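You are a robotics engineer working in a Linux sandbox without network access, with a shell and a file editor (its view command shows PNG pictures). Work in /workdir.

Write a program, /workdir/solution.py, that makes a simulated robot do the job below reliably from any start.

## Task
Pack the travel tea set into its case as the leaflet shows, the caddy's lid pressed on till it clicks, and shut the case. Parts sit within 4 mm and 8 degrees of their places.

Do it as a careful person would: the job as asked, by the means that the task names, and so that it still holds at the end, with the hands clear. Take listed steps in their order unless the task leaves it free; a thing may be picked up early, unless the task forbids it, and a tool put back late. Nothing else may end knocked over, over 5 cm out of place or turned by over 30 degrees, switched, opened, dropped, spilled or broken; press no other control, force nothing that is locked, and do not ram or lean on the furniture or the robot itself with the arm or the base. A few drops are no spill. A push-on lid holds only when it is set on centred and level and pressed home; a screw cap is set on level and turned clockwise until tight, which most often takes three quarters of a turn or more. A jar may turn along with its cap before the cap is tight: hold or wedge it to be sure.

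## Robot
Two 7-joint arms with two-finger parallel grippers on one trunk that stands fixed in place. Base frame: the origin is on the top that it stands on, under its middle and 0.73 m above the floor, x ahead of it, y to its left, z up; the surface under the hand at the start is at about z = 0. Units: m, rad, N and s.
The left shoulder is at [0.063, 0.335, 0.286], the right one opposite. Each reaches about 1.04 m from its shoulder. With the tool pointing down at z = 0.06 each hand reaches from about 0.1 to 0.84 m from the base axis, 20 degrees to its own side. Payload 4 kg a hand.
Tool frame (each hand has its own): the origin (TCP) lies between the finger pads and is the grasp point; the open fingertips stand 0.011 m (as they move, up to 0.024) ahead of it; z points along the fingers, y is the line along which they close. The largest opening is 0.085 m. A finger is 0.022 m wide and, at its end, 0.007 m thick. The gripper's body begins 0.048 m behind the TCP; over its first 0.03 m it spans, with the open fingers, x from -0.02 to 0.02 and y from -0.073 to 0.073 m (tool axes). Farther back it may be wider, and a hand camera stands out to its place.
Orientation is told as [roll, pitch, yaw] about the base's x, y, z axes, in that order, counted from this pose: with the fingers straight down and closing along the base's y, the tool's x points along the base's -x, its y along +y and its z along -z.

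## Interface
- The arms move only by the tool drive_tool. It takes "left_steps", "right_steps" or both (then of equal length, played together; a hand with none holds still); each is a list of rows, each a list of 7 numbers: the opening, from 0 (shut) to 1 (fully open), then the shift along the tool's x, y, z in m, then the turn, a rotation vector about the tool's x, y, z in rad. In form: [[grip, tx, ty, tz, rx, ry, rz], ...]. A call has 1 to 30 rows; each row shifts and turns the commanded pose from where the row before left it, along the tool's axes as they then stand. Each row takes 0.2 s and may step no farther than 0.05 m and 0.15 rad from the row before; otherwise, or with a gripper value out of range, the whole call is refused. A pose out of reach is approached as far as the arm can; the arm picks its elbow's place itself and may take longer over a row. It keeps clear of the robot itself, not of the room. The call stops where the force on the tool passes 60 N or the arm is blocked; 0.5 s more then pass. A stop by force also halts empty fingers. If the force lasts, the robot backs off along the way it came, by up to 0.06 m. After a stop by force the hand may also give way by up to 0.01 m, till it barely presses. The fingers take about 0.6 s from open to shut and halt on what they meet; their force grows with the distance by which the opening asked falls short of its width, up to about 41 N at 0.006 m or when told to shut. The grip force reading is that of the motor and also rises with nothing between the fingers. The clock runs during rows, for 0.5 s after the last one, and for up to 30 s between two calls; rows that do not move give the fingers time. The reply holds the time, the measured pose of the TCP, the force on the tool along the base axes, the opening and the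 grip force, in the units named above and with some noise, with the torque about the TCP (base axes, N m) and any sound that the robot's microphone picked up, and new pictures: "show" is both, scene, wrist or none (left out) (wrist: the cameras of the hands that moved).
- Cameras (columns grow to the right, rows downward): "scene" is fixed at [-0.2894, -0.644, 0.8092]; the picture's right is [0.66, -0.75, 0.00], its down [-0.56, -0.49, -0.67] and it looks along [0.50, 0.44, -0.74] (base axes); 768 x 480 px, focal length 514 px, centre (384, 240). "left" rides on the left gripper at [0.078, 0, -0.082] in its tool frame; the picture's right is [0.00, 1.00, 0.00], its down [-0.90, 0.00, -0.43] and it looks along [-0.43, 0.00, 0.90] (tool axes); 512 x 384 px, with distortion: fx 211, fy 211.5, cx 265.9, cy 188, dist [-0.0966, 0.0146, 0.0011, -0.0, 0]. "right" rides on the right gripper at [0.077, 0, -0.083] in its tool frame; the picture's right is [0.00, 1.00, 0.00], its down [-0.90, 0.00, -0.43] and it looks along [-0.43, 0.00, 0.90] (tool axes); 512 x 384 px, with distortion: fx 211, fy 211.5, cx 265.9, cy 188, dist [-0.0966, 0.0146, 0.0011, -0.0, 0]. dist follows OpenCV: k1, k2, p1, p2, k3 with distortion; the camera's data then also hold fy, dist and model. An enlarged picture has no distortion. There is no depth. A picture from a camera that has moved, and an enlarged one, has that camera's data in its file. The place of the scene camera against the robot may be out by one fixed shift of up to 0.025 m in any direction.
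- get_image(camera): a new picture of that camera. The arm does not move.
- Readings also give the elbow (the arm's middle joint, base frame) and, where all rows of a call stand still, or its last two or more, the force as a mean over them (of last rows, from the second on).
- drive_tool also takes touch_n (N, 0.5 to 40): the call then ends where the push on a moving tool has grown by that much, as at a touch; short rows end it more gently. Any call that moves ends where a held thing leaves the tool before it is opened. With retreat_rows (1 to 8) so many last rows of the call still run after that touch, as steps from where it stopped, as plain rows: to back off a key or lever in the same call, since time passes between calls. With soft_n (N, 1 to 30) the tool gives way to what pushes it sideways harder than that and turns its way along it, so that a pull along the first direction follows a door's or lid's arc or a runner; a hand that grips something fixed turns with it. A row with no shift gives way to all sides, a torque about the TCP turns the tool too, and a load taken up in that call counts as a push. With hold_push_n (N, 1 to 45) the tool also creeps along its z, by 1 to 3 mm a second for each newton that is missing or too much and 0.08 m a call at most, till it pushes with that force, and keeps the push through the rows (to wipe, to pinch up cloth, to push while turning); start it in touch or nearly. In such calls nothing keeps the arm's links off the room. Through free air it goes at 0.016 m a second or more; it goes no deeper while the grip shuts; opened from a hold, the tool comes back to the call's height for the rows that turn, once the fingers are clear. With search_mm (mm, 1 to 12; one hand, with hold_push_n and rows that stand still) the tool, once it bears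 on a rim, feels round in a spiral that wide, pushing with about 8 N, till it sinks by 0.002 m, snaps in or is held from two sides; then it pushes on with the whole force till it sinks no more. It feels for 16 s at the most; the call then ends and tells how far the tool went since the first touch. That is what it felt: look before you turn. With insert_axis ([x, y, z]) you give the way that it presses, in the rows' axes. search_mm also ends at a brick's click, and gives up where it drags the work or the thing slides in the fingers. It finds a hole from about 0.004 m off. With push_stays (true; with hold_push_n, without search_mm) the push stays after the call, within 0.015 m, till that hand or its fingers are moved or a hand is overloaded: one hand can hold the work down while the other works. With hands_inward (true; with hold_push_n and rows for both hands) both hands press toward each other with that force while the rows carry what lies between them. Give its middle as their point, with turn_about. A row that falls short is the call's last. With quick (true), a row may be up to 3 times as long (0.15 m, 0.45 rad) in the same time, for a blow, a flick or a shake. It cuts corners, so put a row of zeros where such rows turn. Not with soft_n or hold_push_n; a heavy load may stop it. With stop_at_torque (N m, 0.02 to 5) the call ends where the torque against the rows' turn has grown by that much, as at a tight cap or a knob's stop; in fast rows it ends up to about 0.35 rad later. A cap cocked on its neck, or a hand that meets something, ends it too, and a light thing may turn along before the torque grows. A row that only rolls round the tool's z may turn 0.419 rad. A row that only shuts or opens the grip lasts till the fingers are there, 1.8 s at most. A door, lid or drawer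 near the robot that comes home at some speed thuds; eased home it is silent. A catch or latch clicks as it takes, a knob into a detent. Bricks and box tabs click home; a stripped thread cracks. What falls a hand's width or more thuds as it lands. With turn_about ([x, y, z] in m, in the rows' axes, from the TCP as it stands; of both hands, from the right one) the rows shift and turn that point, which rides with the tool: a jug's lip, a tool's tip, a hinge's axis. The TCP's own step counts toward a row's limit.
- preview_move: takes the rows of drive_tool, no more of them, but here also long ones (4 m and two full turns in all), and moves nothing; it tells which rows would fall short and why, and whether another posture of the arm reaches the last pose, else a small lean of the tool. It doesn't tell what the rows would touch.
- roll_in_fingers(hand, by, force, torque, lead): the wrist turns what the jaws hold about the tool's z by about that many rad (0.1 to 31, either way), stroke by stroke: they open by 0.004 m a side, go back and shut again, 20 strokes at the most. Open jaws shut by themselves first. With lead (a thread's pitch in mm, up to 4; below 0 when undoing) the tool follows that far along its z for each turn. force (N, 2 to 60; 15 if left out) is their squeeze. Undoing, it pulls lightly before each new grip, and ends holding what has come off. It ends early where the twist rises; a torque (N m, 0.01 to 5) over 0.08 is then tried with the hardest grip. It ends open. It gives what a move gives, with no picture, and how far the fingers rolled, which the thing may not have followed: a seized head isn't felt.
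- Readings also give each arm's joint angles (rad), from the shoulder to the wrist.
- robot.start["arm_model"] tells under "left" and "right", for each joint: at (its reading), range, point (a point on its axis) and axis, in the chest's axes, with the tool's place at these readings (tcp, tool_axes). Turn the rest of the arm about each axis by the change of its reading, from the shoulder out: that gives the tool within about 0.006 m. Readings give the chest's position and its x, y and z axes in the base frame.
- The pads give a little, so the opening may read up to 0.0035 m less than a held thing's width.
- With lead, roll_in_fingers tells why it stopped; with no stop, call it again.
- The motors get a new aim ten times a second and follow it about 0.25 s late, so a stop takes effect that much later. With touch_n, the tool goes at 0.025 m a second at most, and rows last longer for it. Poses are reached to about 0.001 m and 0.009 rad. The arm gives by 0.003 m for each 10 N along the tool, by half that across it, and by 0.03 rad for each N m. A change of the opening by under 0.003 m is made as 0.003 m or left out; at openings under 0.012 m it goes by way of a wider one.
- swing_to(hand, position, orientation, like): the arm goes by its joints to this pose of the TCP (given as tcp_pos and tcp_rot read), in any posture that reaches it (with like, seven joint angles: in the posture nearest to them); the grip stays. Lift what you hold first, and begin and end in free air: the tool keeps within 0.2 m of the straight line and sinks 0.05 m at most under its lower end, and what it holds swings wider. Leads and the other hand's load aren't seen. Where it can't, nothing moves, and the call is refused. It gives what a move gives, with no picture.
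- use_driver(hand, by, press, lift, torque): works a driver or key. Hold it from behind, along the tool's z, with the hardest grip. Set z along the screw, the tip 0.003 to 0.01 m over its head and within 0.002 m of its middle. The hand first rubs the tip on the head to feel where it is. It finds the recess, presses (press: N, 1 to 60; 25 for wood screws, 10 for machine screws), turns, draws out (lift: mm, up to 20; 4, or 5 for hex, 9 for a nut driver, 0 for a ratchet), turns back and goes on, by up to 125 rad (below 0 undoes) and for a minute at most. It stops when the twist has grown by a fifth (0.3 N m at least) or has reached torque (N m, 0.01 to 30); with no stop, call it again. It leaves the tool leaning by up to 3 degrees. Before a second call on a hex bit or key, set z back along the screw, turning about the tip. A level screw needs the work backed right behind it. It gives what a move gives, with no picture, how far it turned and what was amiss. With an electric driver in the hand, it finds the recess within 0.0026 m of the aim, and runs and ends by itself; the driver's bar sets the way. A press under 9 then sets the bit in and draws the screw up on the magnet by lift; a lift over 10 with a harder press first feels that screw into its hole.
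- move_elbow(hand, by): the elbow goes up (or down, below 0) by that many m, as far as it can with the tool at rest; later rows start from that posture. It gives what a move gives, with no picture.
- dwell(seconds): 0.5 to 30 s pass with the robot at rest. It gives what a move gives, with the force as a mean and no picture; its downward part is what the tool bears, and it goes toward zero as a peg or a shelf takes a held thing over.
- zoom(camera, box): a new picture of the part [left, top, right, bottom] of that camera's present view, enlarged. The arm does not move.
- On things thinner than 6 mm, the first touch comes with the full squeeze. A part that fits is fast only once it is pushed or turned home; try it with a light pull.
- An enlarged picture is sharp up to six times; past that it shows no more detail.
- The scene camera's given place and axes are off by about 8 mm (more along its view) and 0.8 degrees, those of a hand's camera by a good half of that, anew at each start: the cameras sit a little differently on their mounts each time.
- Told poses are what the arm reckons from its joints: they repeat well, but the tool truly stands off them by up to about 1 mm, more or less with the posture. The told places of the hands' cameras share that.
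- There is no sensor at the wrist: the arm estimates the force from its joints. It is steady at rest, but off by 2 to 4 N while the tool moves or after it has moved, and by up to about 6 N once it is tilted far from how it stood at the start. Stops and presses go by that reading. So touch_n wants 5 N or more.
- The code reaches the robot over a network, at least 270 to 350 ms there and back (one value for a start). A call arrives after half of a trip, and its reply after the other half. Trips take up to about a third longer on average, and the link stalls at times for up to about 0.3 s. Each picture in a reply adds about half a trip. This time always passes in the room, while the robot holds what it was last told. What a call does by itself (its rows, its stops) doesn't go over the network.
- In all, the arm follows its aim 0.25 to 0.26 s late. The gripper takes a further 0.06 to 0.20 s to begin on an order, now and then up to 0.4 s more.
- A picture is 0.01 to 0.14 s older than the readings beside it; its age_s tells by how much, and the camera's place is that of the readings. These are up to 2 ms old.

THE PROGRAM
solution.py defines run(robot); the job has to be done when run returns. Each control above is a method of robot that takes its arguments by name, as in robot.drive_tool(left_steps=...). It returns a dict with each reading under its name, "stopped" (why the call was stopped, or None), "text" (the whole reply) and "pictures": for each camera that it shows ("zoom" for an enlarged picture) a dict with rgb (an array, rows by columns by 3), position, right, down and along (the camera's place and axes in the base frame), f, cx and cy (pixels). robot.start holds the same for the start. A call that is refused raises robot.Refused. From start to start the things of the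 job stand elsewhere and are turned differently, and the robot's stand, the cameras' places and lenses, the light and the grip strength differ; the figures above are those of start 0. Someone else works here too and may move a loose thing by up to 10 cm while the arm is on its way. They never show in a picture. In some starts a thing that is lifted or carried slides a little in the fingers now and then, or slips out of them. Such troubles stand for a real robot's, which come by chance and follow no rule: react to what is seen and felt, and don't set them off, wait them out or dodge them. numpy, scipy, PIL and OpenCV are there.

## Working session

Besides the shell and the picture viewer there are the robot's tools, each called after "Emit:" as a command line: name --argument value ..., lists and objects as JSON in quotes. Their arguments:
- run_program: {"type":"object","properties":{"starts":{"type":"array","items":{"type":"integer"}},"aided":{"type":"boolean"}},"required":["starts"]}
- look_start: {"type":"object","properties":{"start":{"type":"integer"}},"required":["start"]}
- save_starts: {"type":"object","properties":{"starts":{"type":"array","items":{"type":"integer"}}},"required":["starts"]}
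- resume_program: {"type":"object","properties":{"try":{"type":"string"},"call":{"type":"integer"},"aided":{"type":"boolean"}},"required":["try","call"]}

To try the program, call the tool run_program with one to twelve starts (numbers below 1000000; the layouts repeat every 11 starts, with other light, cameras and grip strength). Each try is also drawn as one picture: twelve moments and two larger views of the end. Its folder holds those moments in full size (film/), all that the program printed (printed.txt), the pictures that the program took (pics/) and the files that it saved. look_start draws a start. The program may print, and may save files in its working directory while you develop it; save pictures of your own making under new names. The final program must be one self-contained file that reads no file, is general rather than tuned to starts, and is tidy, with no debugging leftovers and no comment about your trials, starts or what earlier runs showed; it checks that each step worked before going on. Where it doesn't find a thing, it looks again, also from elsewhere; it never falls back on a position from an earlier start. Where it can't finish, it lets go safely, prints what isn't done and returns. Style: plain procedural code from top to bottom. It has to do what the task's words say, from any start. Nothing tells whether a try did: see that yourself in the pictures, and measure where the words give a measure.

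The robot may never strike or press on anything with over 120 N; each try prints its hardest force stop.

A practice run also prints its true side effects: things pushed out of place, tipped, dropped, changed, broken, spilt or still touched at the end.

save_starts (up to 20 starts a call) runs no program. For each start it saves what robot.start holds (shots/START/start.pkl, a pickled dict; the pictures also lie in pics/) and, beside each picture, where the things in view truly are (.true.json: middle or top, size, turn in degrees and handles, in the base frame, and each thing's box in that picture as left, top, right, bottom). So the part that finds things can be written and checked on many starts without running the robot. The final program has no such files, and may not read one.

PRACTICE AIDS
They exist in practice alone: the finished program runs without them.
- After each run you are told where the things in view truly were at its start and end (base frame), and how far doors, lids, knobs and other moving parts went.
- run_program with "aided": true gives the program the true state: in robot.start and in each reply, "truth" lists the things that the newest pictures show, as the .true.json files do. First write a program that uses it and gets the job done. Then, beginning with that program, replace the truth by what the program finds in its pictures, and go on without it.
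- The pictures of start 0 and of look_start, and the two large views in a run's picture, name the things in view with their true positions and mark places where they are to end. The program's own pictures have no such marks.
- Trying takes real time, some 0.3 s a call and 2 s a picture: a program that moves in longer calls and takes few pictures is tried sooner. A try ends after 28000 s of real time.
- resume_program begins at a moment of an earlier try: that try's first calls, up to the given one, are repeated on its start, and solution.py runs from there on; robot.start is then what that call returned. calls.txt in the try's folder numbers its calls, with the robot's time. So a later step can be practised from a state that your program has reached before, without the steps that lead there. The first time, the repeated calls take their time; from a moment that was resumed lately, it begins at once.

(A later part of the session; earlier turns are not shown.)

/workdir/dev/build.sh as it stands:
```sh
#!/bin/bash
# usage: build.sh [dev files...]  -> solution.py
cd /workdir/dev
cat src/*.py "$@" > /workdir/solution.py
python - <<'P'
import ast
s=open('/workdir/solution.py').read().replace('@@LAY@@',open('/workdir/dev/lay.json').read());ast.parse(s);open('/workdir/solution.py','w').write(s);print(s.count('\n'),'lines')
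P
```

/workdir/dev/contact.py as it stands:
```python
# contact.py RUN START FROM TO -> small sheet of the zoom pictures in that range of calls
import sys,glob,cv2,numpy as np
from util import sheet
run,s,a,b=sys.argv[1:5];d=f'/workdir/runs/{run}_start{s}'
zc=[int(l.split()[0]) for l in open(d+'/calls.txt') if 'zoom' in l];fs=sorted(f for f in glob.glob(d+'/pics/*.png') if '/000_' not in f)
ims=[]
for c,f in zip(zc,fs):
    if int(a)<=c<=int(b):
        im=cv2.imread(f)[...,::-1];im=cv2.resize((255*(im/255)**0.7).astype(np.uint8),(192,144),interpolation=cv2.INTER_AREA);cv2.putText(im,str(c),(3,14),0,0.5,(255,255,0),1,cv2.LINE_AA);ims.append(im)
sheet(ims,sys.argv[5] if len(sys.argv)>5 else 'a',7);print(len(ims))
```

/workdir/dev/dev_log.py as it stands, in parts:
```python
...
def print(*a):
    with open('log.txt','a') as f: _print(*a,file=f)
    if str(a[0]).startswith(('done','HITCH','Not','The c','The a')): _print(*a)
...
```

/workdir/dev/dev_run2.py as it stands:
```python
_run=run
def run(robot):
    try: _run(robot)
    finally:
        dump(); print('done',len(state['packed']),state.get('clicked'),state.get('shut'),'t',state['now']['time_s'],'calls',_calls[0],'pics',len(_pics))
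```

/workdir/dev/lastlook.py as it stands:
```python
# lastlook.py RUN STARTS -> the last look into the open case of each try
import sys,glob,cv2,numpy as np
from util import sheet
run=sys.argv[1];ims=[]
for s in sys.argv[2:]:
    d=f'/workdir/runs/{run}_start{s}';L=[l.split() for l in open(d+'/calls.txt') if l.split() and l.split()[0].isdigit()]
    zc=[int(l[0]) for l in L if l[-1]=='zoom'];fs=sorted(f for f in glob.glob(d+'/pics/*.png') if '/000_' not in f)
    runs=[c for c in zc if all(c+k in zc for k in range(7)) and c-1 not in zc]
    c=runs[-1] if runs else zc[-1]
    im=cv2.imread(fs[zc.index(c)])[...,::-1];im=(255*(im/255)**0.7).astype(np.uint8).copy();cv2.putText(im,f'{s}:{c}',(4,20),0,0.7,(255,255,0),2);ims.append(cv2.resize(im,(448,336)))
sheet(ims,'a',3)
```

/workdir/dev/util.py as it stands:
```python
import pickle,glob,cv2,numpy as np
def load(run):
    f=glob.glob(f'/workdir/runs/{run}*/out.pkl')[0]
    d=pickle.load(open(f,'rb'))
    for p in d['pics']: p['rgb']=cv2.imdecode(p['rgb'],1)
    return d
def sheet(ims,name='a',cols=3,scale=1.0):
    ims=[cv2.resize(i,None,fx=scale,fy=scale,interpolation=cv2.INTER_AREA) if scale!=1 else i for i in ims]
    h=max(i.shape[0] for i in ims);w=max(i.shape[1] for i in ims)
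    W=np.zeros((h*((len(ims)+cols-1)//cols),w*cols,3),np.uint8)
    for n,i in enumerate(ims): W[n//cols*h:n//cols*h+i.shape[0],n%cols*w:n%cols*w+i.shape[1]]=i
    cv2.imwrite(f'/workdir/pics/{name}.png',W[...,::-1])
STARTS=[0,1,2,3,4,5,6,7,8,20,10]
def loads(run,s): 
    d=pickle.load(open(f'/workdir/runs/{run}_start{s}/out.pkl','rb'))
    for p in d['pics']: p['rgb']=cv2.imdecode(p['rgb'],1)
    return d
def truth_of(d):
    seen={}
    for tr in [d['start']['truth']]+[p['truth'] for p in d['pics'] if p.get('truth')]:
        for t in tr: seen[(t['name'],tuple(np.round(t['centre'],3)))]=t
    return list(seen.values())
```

Emit:
run_program --starts '[400,401,402,403,404,405,406,407,408,409,410]'

```text
start 400: the program ran to its end; ended at 852 s after 442 calls; force stops 0; side effects: none; picture: runs/039_start400/film.png
truly, at the start (base frame, m): travel tea case middle [0.291, -0.235, 0.015], turned -87.0 degrees; little clay pot middle [0.423, 0.125, 0.032], turned -104.0 degrees; infuser basket middle [0.46, 0.217, 0.024], turned -3.0 degrees; clay pot lid middle [0.248, 0.014, 0.02], turned -148.0 degrees; glass tea pitcher middle [0.428, -0.417, 0.039], turned 162.0 degrees; small tea caddy middle [0.397, -0.619, 0.033], turned 103.0 degrees; small clay cup middle [0.246, 0.142, 0.024], turned 144.0 degrees; small clay cup middle [0.341, -0.036, 0.016], turned -83.0 degrees; small clay cup middle [0.245, -0.43, 0.024], turned -90.0 degrees; small clay cup middle [0.314, -0.449, 0.024], turned 176.0 degrees; bamboo tea scoop middle [0.214, -0.596, 0.016], turned -71.0 degrees; caddy lid middle [0.289, -0.574, 0.016], turned 92.0 degrees; travel tea case lid middle [0.426, -0.228, 0.093], turned to 108.0 degrees (shut 0.0, open 108.0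); second tea set board middle [0.333, -0.5, 0.004], turned -90.0 degrees; tea set leaflet middle [0.605, 0.176, 0.133], turned -87.0 degrees; first tea set board middle [0.352, 0.114, 0.004], turned -88.0 degrees
truly, at the end (base frame, m): travel tea case middle [0.286, -0.234, 0.015], turned -87.0 degrees; little clay pot middle [0.31, -0.163, 0.032], turned -87.0 degrees; infuser basket middle [0.309, -0.162, 0.041], turned 59.0 degrees; small clay cup middle [0.244, -0.222, 0.024], turned -79.0 degrees; small clay cup middle [0.24, -0.146, 0.034], turned -115.0 degrees; second tea set board middle [0.333, -0.5, 0.004], turned -90.0 degrees
truly, parts that move: travel tea case lid turns from 0 (shut) to 108 (open) degrees: 108 at the start, -0 to 108 on the way, -0 at the end
Hitch: a part slipped out of the fingers
The tea set is packed and the case is shut.

start 401: the program ran to its end; ended at 765 s after 408 calls; force stops 0; side effects: none; picture: runs/039_start401/film.png
truly, at the start (base frame, m): travel tea case middle [0.253, -0.17, 0.015], turned -179.0 degrees; little clay pot middle [0.214, 0.024, 0.032], turned -71.0 degrees; infuser basket middle [0.332, 0.197, 0.024], turned 136.0 degrees; clay pot lid middle [0.316, -0.037, 0.012], turned -36.0 degrees; glass tea pitcher middle [0.313, -0.44, 0.039], turned -90.0 degrees; small tea caddy middle [0.365, -0.53, 0.033], turned 167.0 degrees; small clay cup middle [0.158, 0.157, 0.024], turned 93.0 degrees; small clay cup middle [0.111, -0.017, 0.016], turned 124.0 degrees; small clay cup middle [0.145, -0.43, 0.024], turned -90.0 degrees; small clay cup middle [0.228, -0.43, 0.024], turned -90.0 degrees; bamboo tea scoop middle [0.213, -0.518, 0.016], turned 15.0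 degrees; caddy lid middle [0.286, -0.604, 0.016], turned 34.0 degrees; tea set leaflet middle [0.491, 0.097, 0.133], turned -92.0 degrees; second tea set board middle [0.233, -0.5, 0.004], turned -90.0 degrees; travel tea case lid middle [0.256, -0.305, 0.093], turned to 108.0 degrees (shut 0.0, open 108.0)
truly, at the end (base frame, m): travel tea case middle [0.253, -0.17, 0.015], turned -179.0 degrees; infuser basket middle [0.326, -0.195, 0.041], turned 107.0 degrees; clay pot lid middle [0.326, -0.195, 0.062], turned -47.0 degrees; small tea caddy middle [0.16, -0.2, 0.036], turned -4.0 degrees; second tea set board middle [0.233, -0.5, 0.004], turned -90.0 degrees
truly, parts that move: travel tea case lid turns from 0 (shut) to 108 (open) degrees: 108 at the start, -0 to 108 on the way, -0 at the end
The tea set is packed and the case is shut.

start 402: the program ran to its end; ended at 792 s after 424 calls; force stops 0; side effects: none; picture: runs/039_start402/film.png
truly, at the start (base frame, m): travel tea case middle [0.277, -0.19, 0.015], turned 172.0 degrees; little clay pot middle [0.271, 0.181, 0.032], turned 91.0 degrees; infuser basket middle [0.415, 0.262, 0.02], turned 175.0 degrees; clay pot lid middle [0.281, 0.011, 0.012], turned 114.0 degrees; glass tea pitcher middle [0.363, -0.39, 0.039], turned -90.0 degrees; small tea caddy middle [0.281, -0.465, 0.036], turned 94.0 degrees; small clay cup middle [0.333, 0.277, 0.021], turned -85.0 degrees; small clay cup middle [0.198, 0.086, 0.024], turned 4.0 degrees; small clay cup middle [0.199, -0.359, 0.024], turned -107.0 degrees; small clay cup middle [0.278, -0.38, 0.024], turned -90.0 degrees; bamboo tea scoop middle [0.174, -0.46, 0.016], turned -163.0 degrees; caddy lid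 middle [0.278, -0.536, 0.016], turned 59.0 degrees; tea set leaflet middle [0.545, 0.182, 0.133], turned -90.0 degrees; second tea set board middle [0.283, -0.45, 0.004], turned -90.0 degrees; first tea set board middle [0.283, 0.16, 0.004], turned -90.0 degrees
truly, at the end (base frame, m): travel tea case middle [0.278, -0.19, 0.015], turned 172.0 degrees; infuser basket middle [0.345, -0.225, 0.041], turned 108.0 degrees; clay pot lid middle [0.345, -0.225, 0.062], turned 46.0 degrees; glass tea pitcher middle [0.248, -0.215, 0.039], turned 173.0 degrees; small clay cup middle [0.298, -0.15, 0.024], turned 117.0 degrees; second tea set board middle [0.283, -0.45, 0.004], turned -90.0 degrees
truly, parts that move: travel tea case lid turns from 0 (shut) to 108 (open) degrees: 108 at the start, -0 to 108 on the way, -0 at the end
The tea set is packed and the case is shut.

start 403: the program ran to its end; ended at 833 s after 441 calls; force stops 0; side effects: none; picture: runs/039_start403/film.png
truly, at the start (base frame, m): travel tea case middle [0.32, -0.122, 0.015], turned -168.0 degrees; little clay pot middle [0.409, 0.14, 0.032], turned 90.0 degrees; infuser basket middle [0.449, 0.31, 0.024], turned -171.0 degrees; clay pot lid middle [0.328, 0.22, 0.02], turned -90.0 degrees; glass tea pitcher middle [0.418, -0.358, 0.039], turned -23.0 degrees; small tea caddy middle [0.343, -0.422, 0.036], turned 79.0 degrees; small clay cup middle [0.372, 0.324, 0.021], turned 28.0 degrees; small clay cup middle [0.235, 0.199, 0.024], turned -164.0 degrees; small clay cup middle [0.245, -0.33, 0.024], turned -90.0 degrees; small clay cup middle [0.33, -0.349, 0.024], turned -100.0 degrees; bamboo tea scoop middle [0.271, -0.496, 0.016], turned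 88.0 degrees; caddy lid middle [0.34, -0.503, 0.016], turned 66.0 degrees; travel tea case lid middle [0.349, -0.255, 0.093], turned to 108.0 degrees (shut 0.0, open 108.0); tea set leaflet middle [0.616, 0.193, 0.133], turned -87.0 degrees; first tea set board middle [0.333, 0.21, 0.004], turned -90.0 degrees; second tea set board middle [0.333, -0.4, 0.004], turned -90.0 degrees
truly, at the end (base frame, m): travel tea case middle [0.321, -0.124, 0.015], turned -168.0 degrees; little clay pot middle [0.395, -0.135, 0.032], turned -168.0 degrees; infuser basket middle [0.396, -0.135, 0.041], turned 102.0 degrees; clay pot lid middle [0.397, -0.135, 0.062], turned -76.0 degrees; small clay cup middle [0.4, -0.065, 0.034], turned -134.0 degrees; small clay cup middle [0.4, -0.065, 0.024], turned 165.0 degrees
truly, parts that move: travel tea case lid turns from 0 (shut) to 108 (open) degrees: 108 at the start, -0 to 108 on the way, -0 at the end
Hitch: the caddy is not where it was
The tea set is packed and the case is shut.

start 404: the program ran to its end; ended at 892 s after 493 calls; force stops 0; side effects: none; picture: runs/039_start404/film.png
truly, at the start (base frame, m): travel tea case middle [0.471, -0.329, 0.015], turned 110.0 degrees; little clay pot middle [0.308, -0.028, 0.024], turned 161.0 degrees; infuser basket middle [0.244, 0.2, 0.024], turned -90.0 degrees; clay pot lid middle [0.148, 0.124, 0.02], turned -16.0 degrees; glass tea pitcher middle [0.324, -0.519, 0.039], turned -146.0 degrees; small tea caddy middle [0.318, -0.737, 0.028], turned 84.0 degrees; small clay cup middle [0.113, 0.224, 0.016], turned 129.0 degrees; small clay cup middle [0.182, 0.004, 0.024], turned -21.0 degrees; small clay cup middle [0.155, -0.472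, 0.024], turned -94.0 degrees; small clay cup middle [0.26, -0.5, 0.024], turned -178.0 degrees; bamboo tea scoop middle [0.116, -0.678, 0.008], turned 148.0 degrees; caddy lid middle [0.222, -0.624, 0.016], turned -139.0 degrees; second tea set board middle [0.245, -0.569, 0.004], turned -96.0 degrees; tea set leaflet middle [0.5, 0.171, 0.133], turned -89.0 degrees; first tea set board middle [0.234, 0.108, 0.004], turned -82.0 degrees; travel tea case lid middle [0.343, -0.376, 0.093], turned to 108.0 degrees (shut 0.0, open 108.0)
truly, at the end (base frame, m): travel tea case middle [0.472, -0.329, 0.015], turned 110.0 degrees; little clay pot middle [0.471, -0.405, 0.032], turned 110.0 degrees; infuser basket middle [0.472, -0.406, 0.041], turned -160.0 degrees; clay pot lid middle [0.472, -0.407, 0.062], turned -24.0 degrees; glass tea pitcher middle [0.437, -0.314, 0.039], turned 110.0 degrees; small clay cup middle [0.517, -0.328, 0.024], turned 2.0 degrees; small clay cup middle [0.542, -0.399, 0.024], turned -110.0 degrees; small clay cup middle [0.517, -0.328, 0.034], turned -100.0 degrees; small clay cup middle [0.542, -0.398, 0.034], turned 130.0 degrees; second tea set board middle [0.245, -0.569, 0.004], turned -96.0 degrees
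truly, parts that move: travel tea case lid turns from 0 (shut) to 108 (open) degrees: 108 at the start, -0 to 108 on the way, -0 at the end
The tea set is packed and the case is shut.

start 405: the program ran to its end; ended at 797 s after 429 calls; force stops 0; side effects: none; picture: runs/039_start405/film.png
truly, at the start (base frame, m): travel tea case middle [0.282, -0.137, 0.015], turned -92.0 degrees; little clay pot middle [0.409, 0.235, 0.032], turned 174.0 degrees; infuser basket middle [0.461, 0.329, 0.021], turned -70.0 degrees; clay pot lid middle [0.217, 0.067, 0.012], turned -53.0 degrees; glass tea pitcher middle [0.422, -0.341, 0.039], turned -86.0 degrees; small tea caddy middle [0.433, -0.491, 0.036], turned 169.0 degrees; small clay cup middle [0.271, 0.328, 0.021], turned -76.0 degrees; small clay cup middle [0.249, 0.225, 0.024], turned 141.0 degrees; small clay cup middle [0.254, -0.343, 0.024], turned -86.0 degrees; small clay cup middle [0.349, -0.357, 0.024], turned 146.0 degrees; bamboo tea scoop middle [0.266, -0.49, 0.016], turned -93.0 degrees; caddy lid middle [0.354, -0.468, 0.016], turned -64.0 degrees; tea set leaflet middle [0.625, 0.256, 0.133], turned -92.0 degrees; travel tea case lid middle [0.418, -0.142, 0.093], turned to 108.0 degrees (shut 0.0, open 108.0); first tea set board middle [0.337, 0.214, 0.004], turned -89.0 degrees; second tea set board middle [0.346, -0.407, 0.004], turned -86.0 degrees
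truly, at the end (base frame, m): travel tea case middle [0.28, -0.137, 0.015], turned -92.0 degrees; little clay pot middle [0.31, -0.067, 0.032], turned -93.0 degrees; infuser basket middle [0.31, -0.066, 0.041], turned 133.0 degrees; clay pot lid middle [0.31, -0.066, 0.062], turned -86.0 degrees; small clay cup middle [0.238, -0.122, 0.034], turned -83.0 degrees; small clay cup middle [0.242, -0.046, 0.024], turned 108.0 degrees; small clay cup middle [0.238, -0.122, 0.024], turned -158.0 degrees
truly, parts that move: travel tea case lid turns from 0 (shut) to 108 (open) degrees: 108 at the start, -0 to 108 on the way, -0 at the end
The tea set is packed and the case is shut.

start 406: the program ran to its end; ended at 736 s after 409 calls; force stops 0; side effects: none; picture: runs/039_start406/film.png
truly, at the start (base frame, m): travel tea case middle [0.282, -0.237, 0.015], turned -82.0 degrees; little clay pot middle [0.277, -0.032, 0.024], turned 96.0 degrees; infuser basket middle [0.436, 0.156, 0.024], turned -134.0 degrees; clay pot lid middle [0.416, 0.004, 0.02], turned 124.0 degrees; glass tea pitcher middle [0.413, -0.44, 0.039], turned -90.0 degrees; small tea caddy middle [0.31, -0.595, 0.036], turned -123.0 degrees; small clay cup middle [0.267, 0.145, 0.024], turned -16.0 degrees; small clay cup middle [0.241, 0.068, 0.024], turned 96.0 degrees; small clay cup middle [0.232, -0.466, 0.024], turned 173.0 degrees; small clay cup middle [0.328, -0.43, 0.024], turned -90.0 degrees; bamboo tea scoop middle [0.205, -0.583, 0.014], turned 53.0 degrees; caddy lid middle [0.431, -0.573, 0.016], turned 172.0 degrees; travel tea case lid middle [0.416, -0.219, 0.093], turned to 108.0 degrees (shut 0.0, open 108.0); tea set leaflet middle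 [0.61, 0.13, 0.133], turned -90.0 degrees; second tea set board middle [0.333, -0.5, 0.004], turned -90.0 degrees; first tea set board middle [0.341, 0.107, 0.004], turned -92.0 degrees
truly, at the end (base frame, m): travel tea case middle [0.279, -0.24, 0.015], turned -82.0 degrees; infuser basket middle [0.295, -0.164, 0.041], turned 175.0 degrees; clay pot lid middle [0.295, -0.165, 0.062], turned 102.0 degrees; small clay cup middle [0.223, -0.156, 0.034], turned -23.0 degrees; second tea set board middle [0.333, -0.5, 0.004], turned -90.0 degrees
truly, parts that move: travel tea case lid turns from 0 (shut) to 108 (open) degrees: 108 at the start, -0 to 108 on the way, -0 at the end
The tea set is packed and the case is shut.

start 407: the program ran to its end; ended at 980 s after 522 calls; force stops 0; side effects: none; picture: runs/039_start407/film.png
truly, at the start (base frame, m): travel tea case middle [0.215, -0.223, 0.015], turned -89.0 degrees; little clay pot middle [0.243, -0.021, 0.026], turned -72.0 degrees; infuser basket middle [0.236, 0.199, 0.024], turned 61.0 degrees; clay pot lid middle [0.224, 0.098, 0.02], turned 51.0 degrees; glass tea pitcher middle [0.317, -0.427, 0.039], turned -33.0 degrees; small tea caddy middle [0.351, -0.539, 0.036], turned 72.0 degrees; small clay cup middle [0.126, 0.178, 0.024], turned 92.0 degrees; small clay cup middle [0.136, 0.087, 0.024], turned 168.0 degrees; small clay cup middle [0.157, -0.458, 0.024], turned -19.0 degrees; small clay cup middle [0.228, -0.43, 0.024], turned -90.0 degrees; bamboo tea scoop middle [0.104, -0.551, 0.013], turned 69.0 degrees; caddy lid middle [0.231, -0.585, 0.016], turned -130.0 degrees; travel tea case lid middle [0.351, -0.222, 0.093], turned to 108.0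 degrees (shut 0.0, open 108.0); tea set leaflet middle [0.487, 0.171, 0.133], turned -90.0 degrees; first tea set board middle [0.233, 0.11, 0.004], turned -90.0 degrees; second tea set board middle [0.233, -0.5, 0.004], turned -90.0 degrees
truly, at the end (base frame, m): travel tea case middle [0.213, -0.226, 0.015], turned -89.0 degrees; little clay pot middle [0.238, -0.156, 0.032], turned -89.0 degrees; infuser basket middle [0.237, -0.156, 0.041], turned 60.0 degrees; clay pot lid middle [0.238, -0.156, 0.062], turned 52.0 degrees; glass tea pitcher middle [0.241, -0.251, 0.039], turned -89.0 degrees; small clay cup middle [0.169, -0.137, 0.034], turned -57.0 degrees; second tea set board middle [0.233, -0.5, 0.004], turned -90.0 degrees
truly, parts that move: travel tea case lid turns from 0 (shut) to 108 (open) degrees: 108 at the start, -0 to 108 on the way, -0 at the end
Hitch: not found: scoop
Hitch: there is no way to take the scoop
The tea set is packed and the case is shut.

start 408: the program ran to its end; ended at 806 s after 416 calls; force stops 0; side effects: none; picture: runs/039_start408/film.png
truly, at the start (base frame, m): travel tea case middle [0.236, -0.112, 0.015], turned 177.0 degrees; little clay pot middle [0.378, 0.175, 0.032], turned -54.0 degrees; infuser basket middle [0.388, 0.349, 0.024], turned 136.0 degrees; clay pot lid middle [0.285, 0.128, 0.012], turned -72.0 degrees; glass tea pitcher middle [0.363, -0.29, 0.039], turned -90.0 degrees; small tea caddy middle [0.181, -0.351, 0.036], turned 154.0 degrees; small clay cup middle [0.219, 0.354, 0.024], turned -155.0 degrees; small clay cup middle [0.177, 0.114, 0.016], turned -15.0 degrees; bamboo tea scoop middle [0.231, -0.442, 0.016], turned -9.0 degrees; caddy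 lid middle [0.364, -0.419, 0.016], turned -89.0 degrees; tea set leaflet middle [0.557, 0.262, 0.133], turned -87.0 degrees; travel tea case lid middle [0.23, -0.248, 0.093], turned to 108.0 degrees (shut 0.0, open 108.0); first tea set board middle [0.283, 0.26, 0.004], turned -90.0 degrees; second tea set board middle [0.283, -0.35, 0.004], turned -90.0 degrees
truly, at the end (base frame, m): travel tea case middle [0.236, -0.111, 0.015], turned 177.0 degrees; little clay pot middle [0.306, -0.141, 0.032], turned 177.0 degrees; infuser basket middle [0.306, -0.142, 0.041], turned 57.0 degrees; clay pot lid middle [0.305, -0.142, 0.062], turned -60.0 degrees; glass tea pitcher middle [0.208, -0.138, 0.039], turned 177.0 degrees; small clay cup middle [0.251, -0.07, 0.024], turned -39.0 degrees; small clay cup middle [0.327, -0.074, 0.024], turned -46.0 degrees
truly, parts that move: travel tea case lid turns from 0 (shut) to 108 (open) degrees: 108 at the start, -0 to 108 on the way, -0 at the end
The tea set is packed and the case is shut.

start 409: the program ran to its end; ended at 882 s after 444 calls; force stops 0; side effects: none; picture: runs/039_start409/film.png
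truly, at the start (base frame, m): travel tea case middle [0.309, -0.123, 0.015], turned -163.0 degrees; little clay pot middle [0.381, 0.195, 0.032], turned -18.0 degrees; infuser basket middle [0.407, 0.301, 0.024], turned -147.0 degrees; clay pot lid middle [0.276, 0.191, 0.02], turned -59.0 degrees; glass tea pitcher middle [0.413, -0.34, 0.039], turned -90.0 degrees; small tea caddy middle [0.4, -0.418, 0.036], turned 175.0 degrees; small clay cup middle [0.291, 0.305, 0.024], turned -124.0 degrees; small clay cup middle [0.233, 0.087, 0.02], turned -19.0 degrees; small clay cup middle [0.245, -0.33, 0.024], turned -90.0 degrees; small clay cup middle [0.334, -0.306, 0.024], turned 15.0 degrees; bamboo tea scoop middle [0.201, -0.425, 0.013], turned -110.0 degrees; caddy lid middle [0.327, -0.492, 0.016], turned 51.0 degrees; travel tea case lid middle [0.349, -0.253, 0.093], turned to 108.0 degrees (shut 0.0, open 108.0); tea set leaflet middle [0.613, 0.278, 0.133], turned -87.0 degrees; first tea set board middle [0.337, 0.211, 0.004], turned -88.0 degrees; second tea set board middle [0.333, -0.4, 0.004], turned -90.0 degrees
truly, at the end (base frame, m): travel tea case middle [0.309, -0.123, 0.015], turned -163.0 degrees; little clay pot middle [0.384, -0.128, 0.032], turned -163.0 degrees; infuser basket middle [0.386, -0.127, 0.041], turned 137.0 degrees; clay pot lid middle [0.386, -0.127, 0.062], turned -28.0 degrees; small clay cup middle [0.383, -0.058, 0.024], turned -168.0 degrees; small clay cup middle [0.311, -0.08, 0.024], turned -35.0 degrees
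truly, parts that move: travel tea case lid turns from 0 (shut) to 108 (open) degrees: 108 at the start, -0 to 108 on the way, -0 at the end
Hitch: the pot could not be gripped
The tea set is packed and the case is shut.

start 410: the program ran to its end; ended at 868 s after 456 calls; force stops 0; side effects: none; picture: runs/039_start410/film.png
truly, at the start (base frame, m): travel tea case middle [0.263, -0.236, 0.015], turned -88.0 degrees; infuser basket middle [0.363, 0.227, 0.02], turned -169.0 degrees; clay pot lid middle [0.281, -0.037, 0.012], turned 166.0 degrees; glass tea pitcher middle [0.195, -0.41, 0.039], turned 88.0 degrees; small tea caddy middle [0.394, -0.531, 0.036], turned -101.0 degrees; small clay cup middle [0.375, -0.037, 0.016], turned -157.0 degrees; small clay cup middle [0.195, -0.489, 0.024], turned 138.0 degrees; small clay cup middle [0.28, -0.469, 0.024], turned -56.0 degrees; bamboo tea scoop middle [0.287, -0.614, 0.014], turned 96.0 degrees; caddy lid middle [0.155, -0.578, 0.014], turned 126.0 degrees; tea set leaflet middle [0.551, 0.041, 0.133], turned -87.0 degrees; travel tea case lid middle [0.398, -0.232, 0.093], turned to 108.0 degrees (shut 0.0, open 108.0); second tea set board middle [0.283, -0.5, 0.004], turned -90.0 degrees; first tea set board middle [0.283, 0.11, 0.004], turned -90.0 degrees
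truly, at the end (base frame, m): travel tea case middle [0.259, -0.237, 0.015], turned -88.0 degrees; infuser basket middle [0.281, -0.164, 0.041], turned 149.0 degrees; small clay cup middle [0.216, -0.225, 0.024], turned -106.0 degrees; second tea set board middle [0.283, -0.5, 0.004], turned -90.0 degrees
truly, parts that move: travel tea case lid turns from 0 (shut) to 108 (open) degrees: 108 at the start, -0 to 108 on the way, -0 at the end
Hitch: there is no way to take the caddy lid
Hitch: the arm was stopped on its way
Hitch: the cup could not be gripped
The tea set is packed and the case is shut.
```

```bash
cd /workdir/dev; python lastlook.py 039 400 401 402 403 404 405 406 407 408 409 410; python contact.py 039 410 215 345 b; awk '$1>=232 && $1<=345' ../runs/039_start410/calls.txt | awk '{printf "%s:%s:%s ", $1,$2,substr($4,1,1)}'
```

```text
26
232:453.0:z 233:453.9:z 234:456.5:d 235:457.6:d 236:458.6:d 237:459.6:d 238:460.7:d 239:467.4:d 240:468.6:d 241:470.5:d 242:472.6:d 243:472.9:z 244:474.8:d 245:476.4:m 246:479.1:d 247:480.2:m 248:483.9:d 249:485.2:d 250:486.4:d 251:487.7:d 252:488.9:d 253:491.8:d 254:492.2:z 255:495.3:d 256:498.0:d 257:499.3:m 258:501.1:d 259:502.2:m 260:504.3:d 261:506.7:m 262:513.3:s 263:514.4:s 264:519.2:d 265:519.6:z 266:522.6:d 267:525.0:d 268:525.4:z 269:527.5:d 270:528.8:d 271:530.2:d 272:533.2:d 273:534.9:d 274:535.2:z 275:536.4:z 276:537.7:d 277:538.7:d 278:539.8:d 279:540.9:d 280:541.9:d 281:544.6:d 282:545.9:d 283:547.7:d 284:549.7:d 285:550.1:z 286:553.5:d 287:555.8:d 288:557.6:d 289:558.8:m 290:560.3:d 291:562.8:d 292:565.1:d 293:567.8:d 294:568.1:z 295:570.4:d 296:572.9:d 297:573.2:z 298:577.3:d 299:580.5:d 300:580.9:z 301:581.9:z 302:588.6:d 303:588.9:z 304:591.3:d 305:593.5:d 306:593.9:z 307:596.0:d 308:597.3:d 309:598.9:d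 310:602.1:d 311:602.4:z 312:603.6:z 313:604.9:d 314:606.0:d 315:607.0:d 316:608.1:d 317:609.1:d 318:611.8:d 319:613.0:d 320:614.9:d 321:617.0:d 322:617.3:z 323:621.8:d 324:624.4:d 325:626.7:d 326:628.6:d 327:629.7:m 328:631.0:d 329:632.2:m 330:634.9:d 331:635.2:z 332:637.5:d 333:639.7:d 334:640.1:z 335:642.0:d 336:643.3:d 337:644.8:d 338:647.1:d 339:649.4:d 340:649.7:z 341:651.0:z 342:652.5:d 343:653.6:d 344:654.6:d 345:655.7:d 
```

View /workdir/pics/a.png

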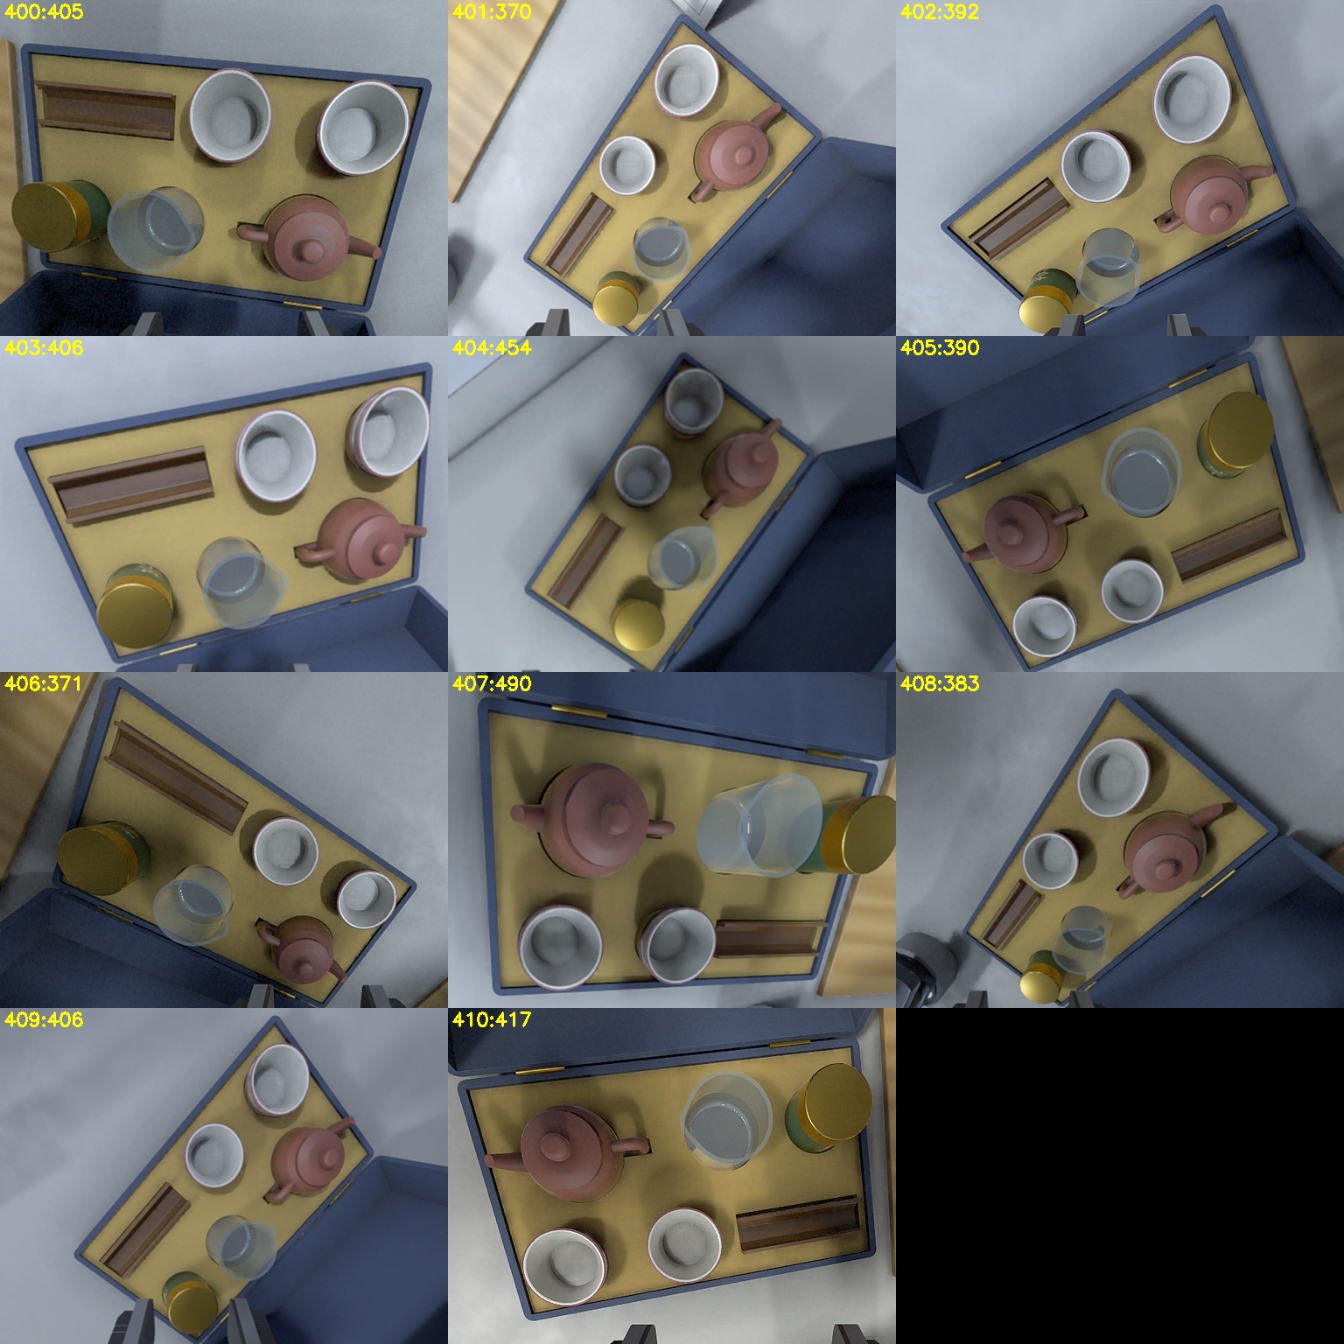

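View /workdir/pics/b.png

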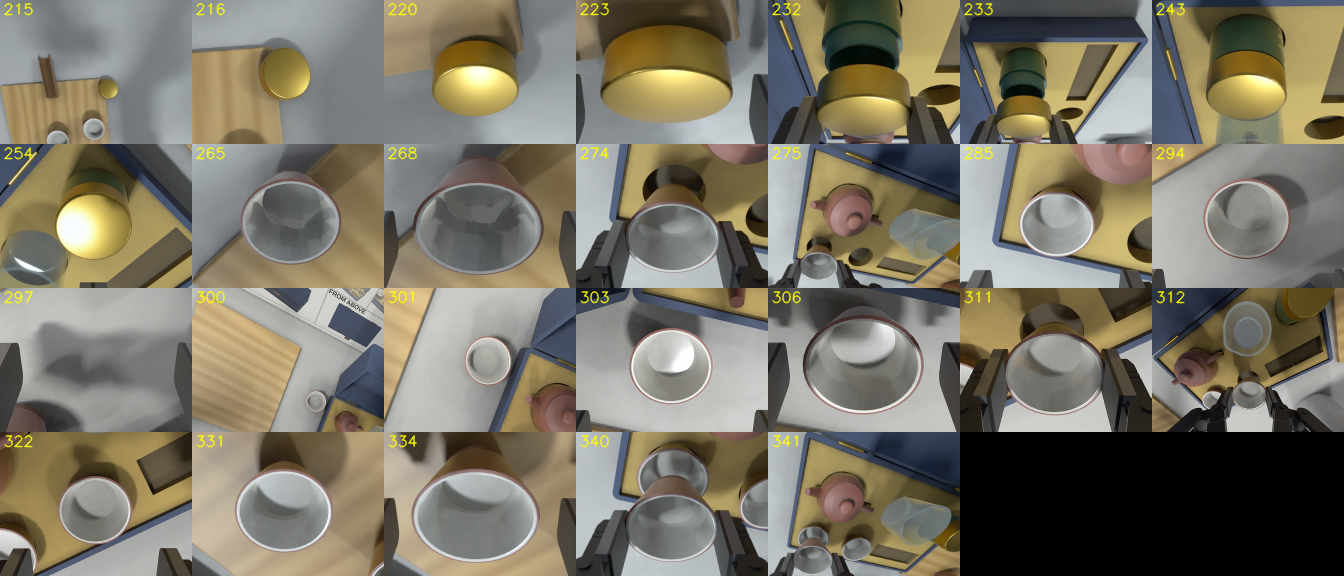

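```bash
cd /workdir; cat > solution.py <<'E'
def run(robot):
    print([t for t in robot.start['text'].split('\n') if not t.startswith(('chest', 'left_', 'right_e', 'right_m'))], robot.start['stopped'])
E
cd dev; python contact.py 039 407 40 135 a;  python contact.py 039 407 415 489 b
```

```text
50
16
```

Emit:
resume_program --try "039_start410" --call 258

```text
start 410: the program ran to its end; ended at 501 s after 0 calls; force stops 0; side effects: none; picture: runs/040_start410/film.png
truly, at the start (base frame, m): travel tea case middle [0.263, -0.236, 0.015], turned -88.0 degrees; infuser basket middle [0.363, 0.227, 0.02], turned -169.0 degrees; clay pot lid middle [0.281, -0.037, 0.012], turned 166.0 degrees; glass tea pitcher middle [0.195, -0.41, 0.039], turned 88.0 degrees; small tea caddy middle [0.394, -0.531, 0.036], turned -101.0 degrees; small clay cup middle [0.375, -0.037, 0.016], turned -157.0 degrees; small clay cup middle [0.195, -0.489, 0.024], turned 138.0 degrees; small clay cup middle [0.28, -0.469, 0.024], turned -56.0 degrees; bamboo tea scoop middle [0.287, -0.614, 0.014], turned 96.0 degrees; caddy lid middle [0.155, -0.578, 0.014], turned 126.0 degrees; tea set leaflet middle [0.551, 0.041, 0.133], turned -87.0 degrees; travel tea case lid middle [0.398, -0.232, 0.093], turned to 108.0 degrees (shut 0.0, open 108.0); second tea set board middle [0.283, -0.5, 0.004], turned -90.0 degrees; first tea set board middle [0.283, 0.11, 0.004], turned -90.0 degrees
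truly, at the end (base frame, m): travel tea case middle [0.263, -0.236, 0.015], turned -88.0 degrees; little clay pot middle [0.286, -0.165, 0.032], turned -89.0 degrees; infuser basket middle [0.285, -0.163, 0.041], turned 148.0 degrees; clay pot lid middle [0.285, -0.163, 0.062], turned -176.0 degrees; glass tea pitcher middle [0.291, -0.261, 0.039], turned -88.0 degrees; small tea caddy middle [0.295, -0.329, 0.036], turned -77.0 degrees; small clay cup middle [0.257, 0.213, 0.024], turned 151.0 degrees; small clay cup middle [0.375, -0.037, 0.016], turned -157.0 degrees; small clay cup middle [0.195, -0.489, 0.024], turned 138.0 degrees; small clay cup middle [0.28, -0.469, 0.024], turned -56.0 degrees; bamboo tea scoop middle [0.287, -0.614, 0.014], turned 96.0 degrees; caddy lid middle [0.295, -0.329, 0.06], turned 53.0 degrees; first tea set board middle [0.283, 0.11, 0.004], turned -90.0 degrees; travel tea case lid middle [0.398, -0.232, 0.093], turned to 108.0 degrees (shut 0.0, open 108.0); tea set leaflet middle [0.551, 0.041, 0.133], turned -87.0 degrees
truly, parts that move: travel tea case lid turns from 0 (shut) to 108 (open) degrees: 108 at the start, 108 to 108 on the way, 108 at the end
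['time_s: 501.1', 'right_tcp_pos: [0.2719, -0.0618, 0.1312]', 'right_tcp_rot: [0.0, -0.143, -3.051]', 'right_wrist_force: [0.8, 0.5, -1.1]', 'right_opening: 0.0665', 'right_finger_force: 0.1', 'right_joint angles: [3.06, -0.949, 1.66, 2.042, 0.881, 1.213, -1.698]', 'right hand out of reach, approached as far as the arm can: row 3 (row 3: joint 1 at its end (1 is at the shoulder); short by 0.031 m and 0.07 rad)', "right joints allow a turn about the tool's z of: [1.396, -4.887]"] None
```

```bash
cd /workdir; cp dev/final_039.py solution.py
```

```text
(no output)
```

View /workdir/pics/a.png

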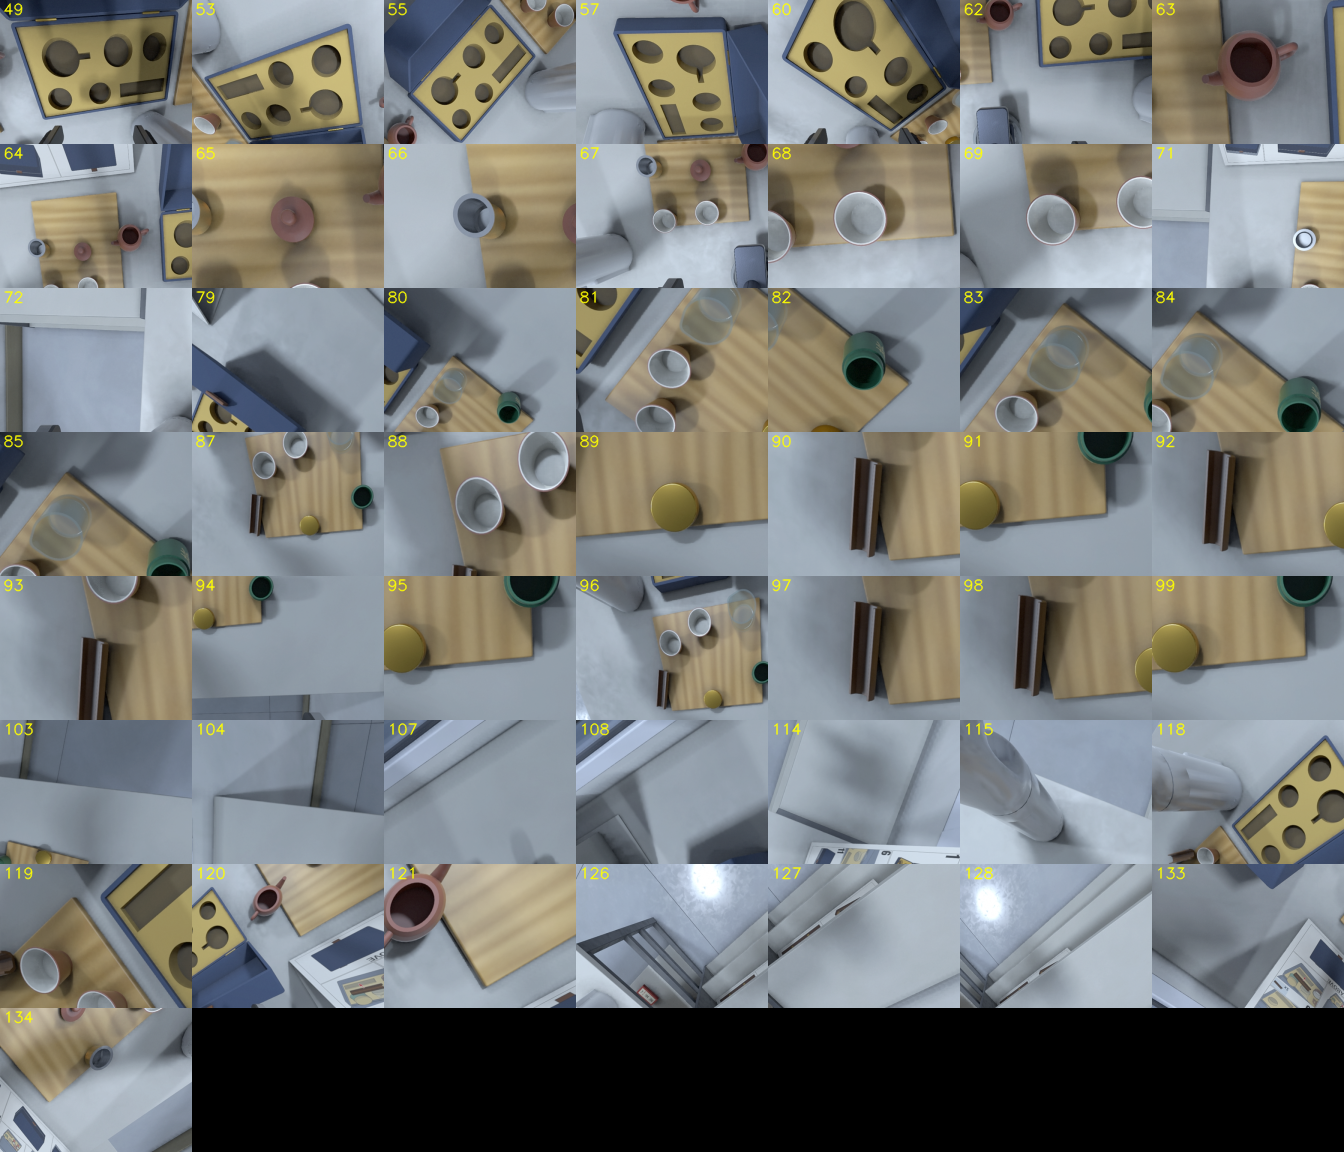

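View /workdir/pics/b.png

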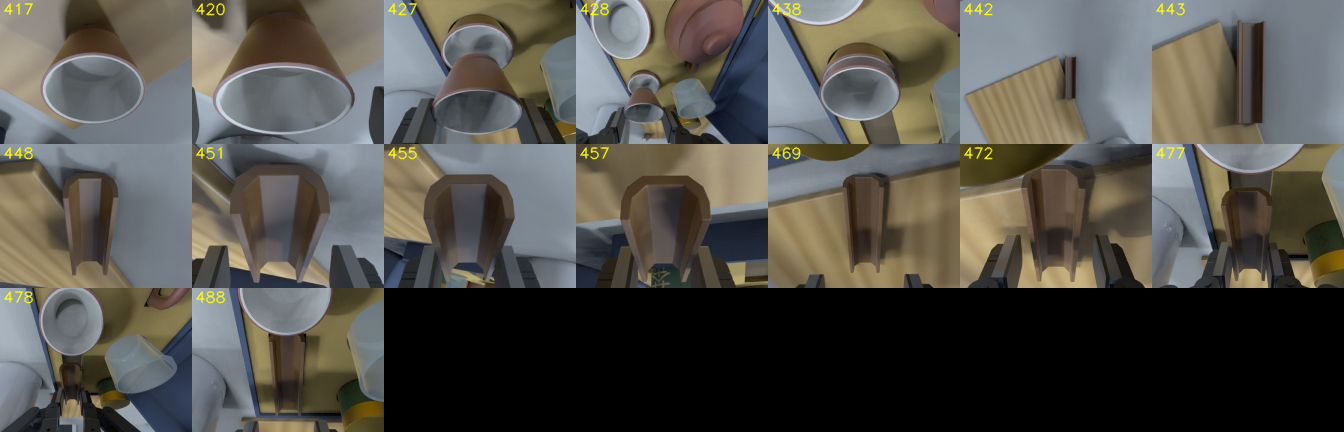

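```bash
cd /workdir/dev; ./build.sh dev_log.py dev_run2.py
```

```text
2278 lines
```

Emit:
run_program --starts '[407,410]' --aided true

```text
start 407: the program ran to its end; ended at 1017 s after 540 calls; force stops 0; side effects: none; picture: runs/041_start407/film.png
truly, at the start (base frame, m): travel tea case middle [0.215, -0.223, 0.015], turned -89.0 degrees; little clay pot middle [0.243, -0.021, 0.026], turned -72.0 degrees; infuser basket middle [0.236, 0.199, 0.024], turned 61.0 degrees; clay pot lid middle [0.224, 0.098, 0.02], turned 51.0 degrees; glass tea pitcher middle [0.317, -0.427, 0.039], turned -33.0 degrees; small tea caddy middle [0.351, -0.539, 0.036], turned 72.0 degrees; small clay cup middle [0.126, 0.178, 0.024], turned 92.0 degrees; small clay cup middle [0.136, 0.087, 0.024], turned 168.0 degrees; small clay cup middle [0.157, -0.458, 0.024], turned -19.0 degrees; small clay cup middle [0.228, -0.43, 0.024], turned -90.0 degrees; bamboo tea scoop middle [0.104, -0.551, 0.013], turned 69.0 degrees; caddy lid middle [0.231, -0.585, 0.016], turned -130.0 degrees; travel tea case lid middle [0.351, -0.222, 0.093], turned to 108.0 degrees (shut 0.0, open 108.0); tea set leaflet middle [0.487, 0.171, 0.133], turned -90.0 degrees; first tea set board middle [0.233, 0.11, 0.004], turned -90.0 degrees; second tea set board middle [0.233, -0.5, 0.004], turned -90.0 degrees
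truly, at the end (base frame, m): travel tea case middle [0.213, -0.224, 0.015], turned -89.0 degrees; little clay pot middle [0.239, -0.153, 0.032], turned -89.0 degrees; infuser basket middle [0.239, -0.151, 0.041], turned 61.0 degrees; clay pot lid middle [0.239, -0.151, 0.062], turned 23.0 degrees; glass tea pitcher middle [0.242, -0.249, 0.039], turned -89.0 degrees; small clay cup middle [0.17, -0.134, 0.034], turned -54.0 degrees; second tea set board middle [0.233, -0.5, 0.004], turned -90.0 degrees
truly, parts that move: travel tea case lid turns from 0 (shut) to 108 (open) degrees: 108 at the start, -0 to 108 on the way, -0 at the end
HITCH #150 not found: scoop
done 11 None True t 1017.0 calls 540 pics 146

start 410: the program ran to its end; ended at 892 s after 475 calls; force stops 0; side effects: none; picture: runs/041_start410/film.png
truly, at the start (base frame, m): travel tea case middle [0.263, -0.236, 0.015], turned -88.0 degrees; infuser basket middle [0.363, 0.227, 0.02], turned -169.0 degrees; clay pot lid middle [0.281, -0.037, 0.012], turned 166.0 degrees; glass tea pitcher middle [0.195, -0.41, 0.039], turned 88.0 degrees; small tea caddy middle [0.394, -0.531, 0.036], turned -101.0 degrees; small clay cup middle [0.375, -0.037, 0.016], turned -157.0 degrees; small clay cup middle [0.195, -0.489, 0.024], turned 138.0 degrees; small clay cup middle [0.28, -0.469, 0.024], turned -56.0 degrees; bamboo tea scoop middle [0.287, -0.614, 0.014], turned 96.0 degrees; caddy lid middle [0.155, -0.578, 0.014], turned 126.0 degrees; tea set leaflet middle [0.551, 0.041, 0.133], turned -87.0 degrees; travel tea case lid middle [0.398, -0.232, 0.093], turned to 108.0 degrees (shut 0.0, open 108.0); second tea set board middle [0.283, -0.5, 0.004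], turned -90.0 degrees; first tea set board middle [0.283, 0.11, 0.004], turned -90.0 degrees
truly, at the end (base frame, m): travel tea case middle [0.263, -0.237, 0.015], turned -88.0 degrees; infuser basket middle [0.284, -0.164, 0.041], turned 149.0 degrees; small clay cup middle [0.219, -0.224, 0.024], turned 158.0 degrees; second tea set board middle [0.283, -0.5, 0.004], turned -90.0 degrees
truly, parts that move: travel tea case lid turns from 0 (shut) to 108 (open) degrees: 108 at the start, -0 to 108 on the way, -0 at the end
HITCH #212 there is no way to take the caddy lid
done 11 None True t 891.9 calls 475 pics 117
```

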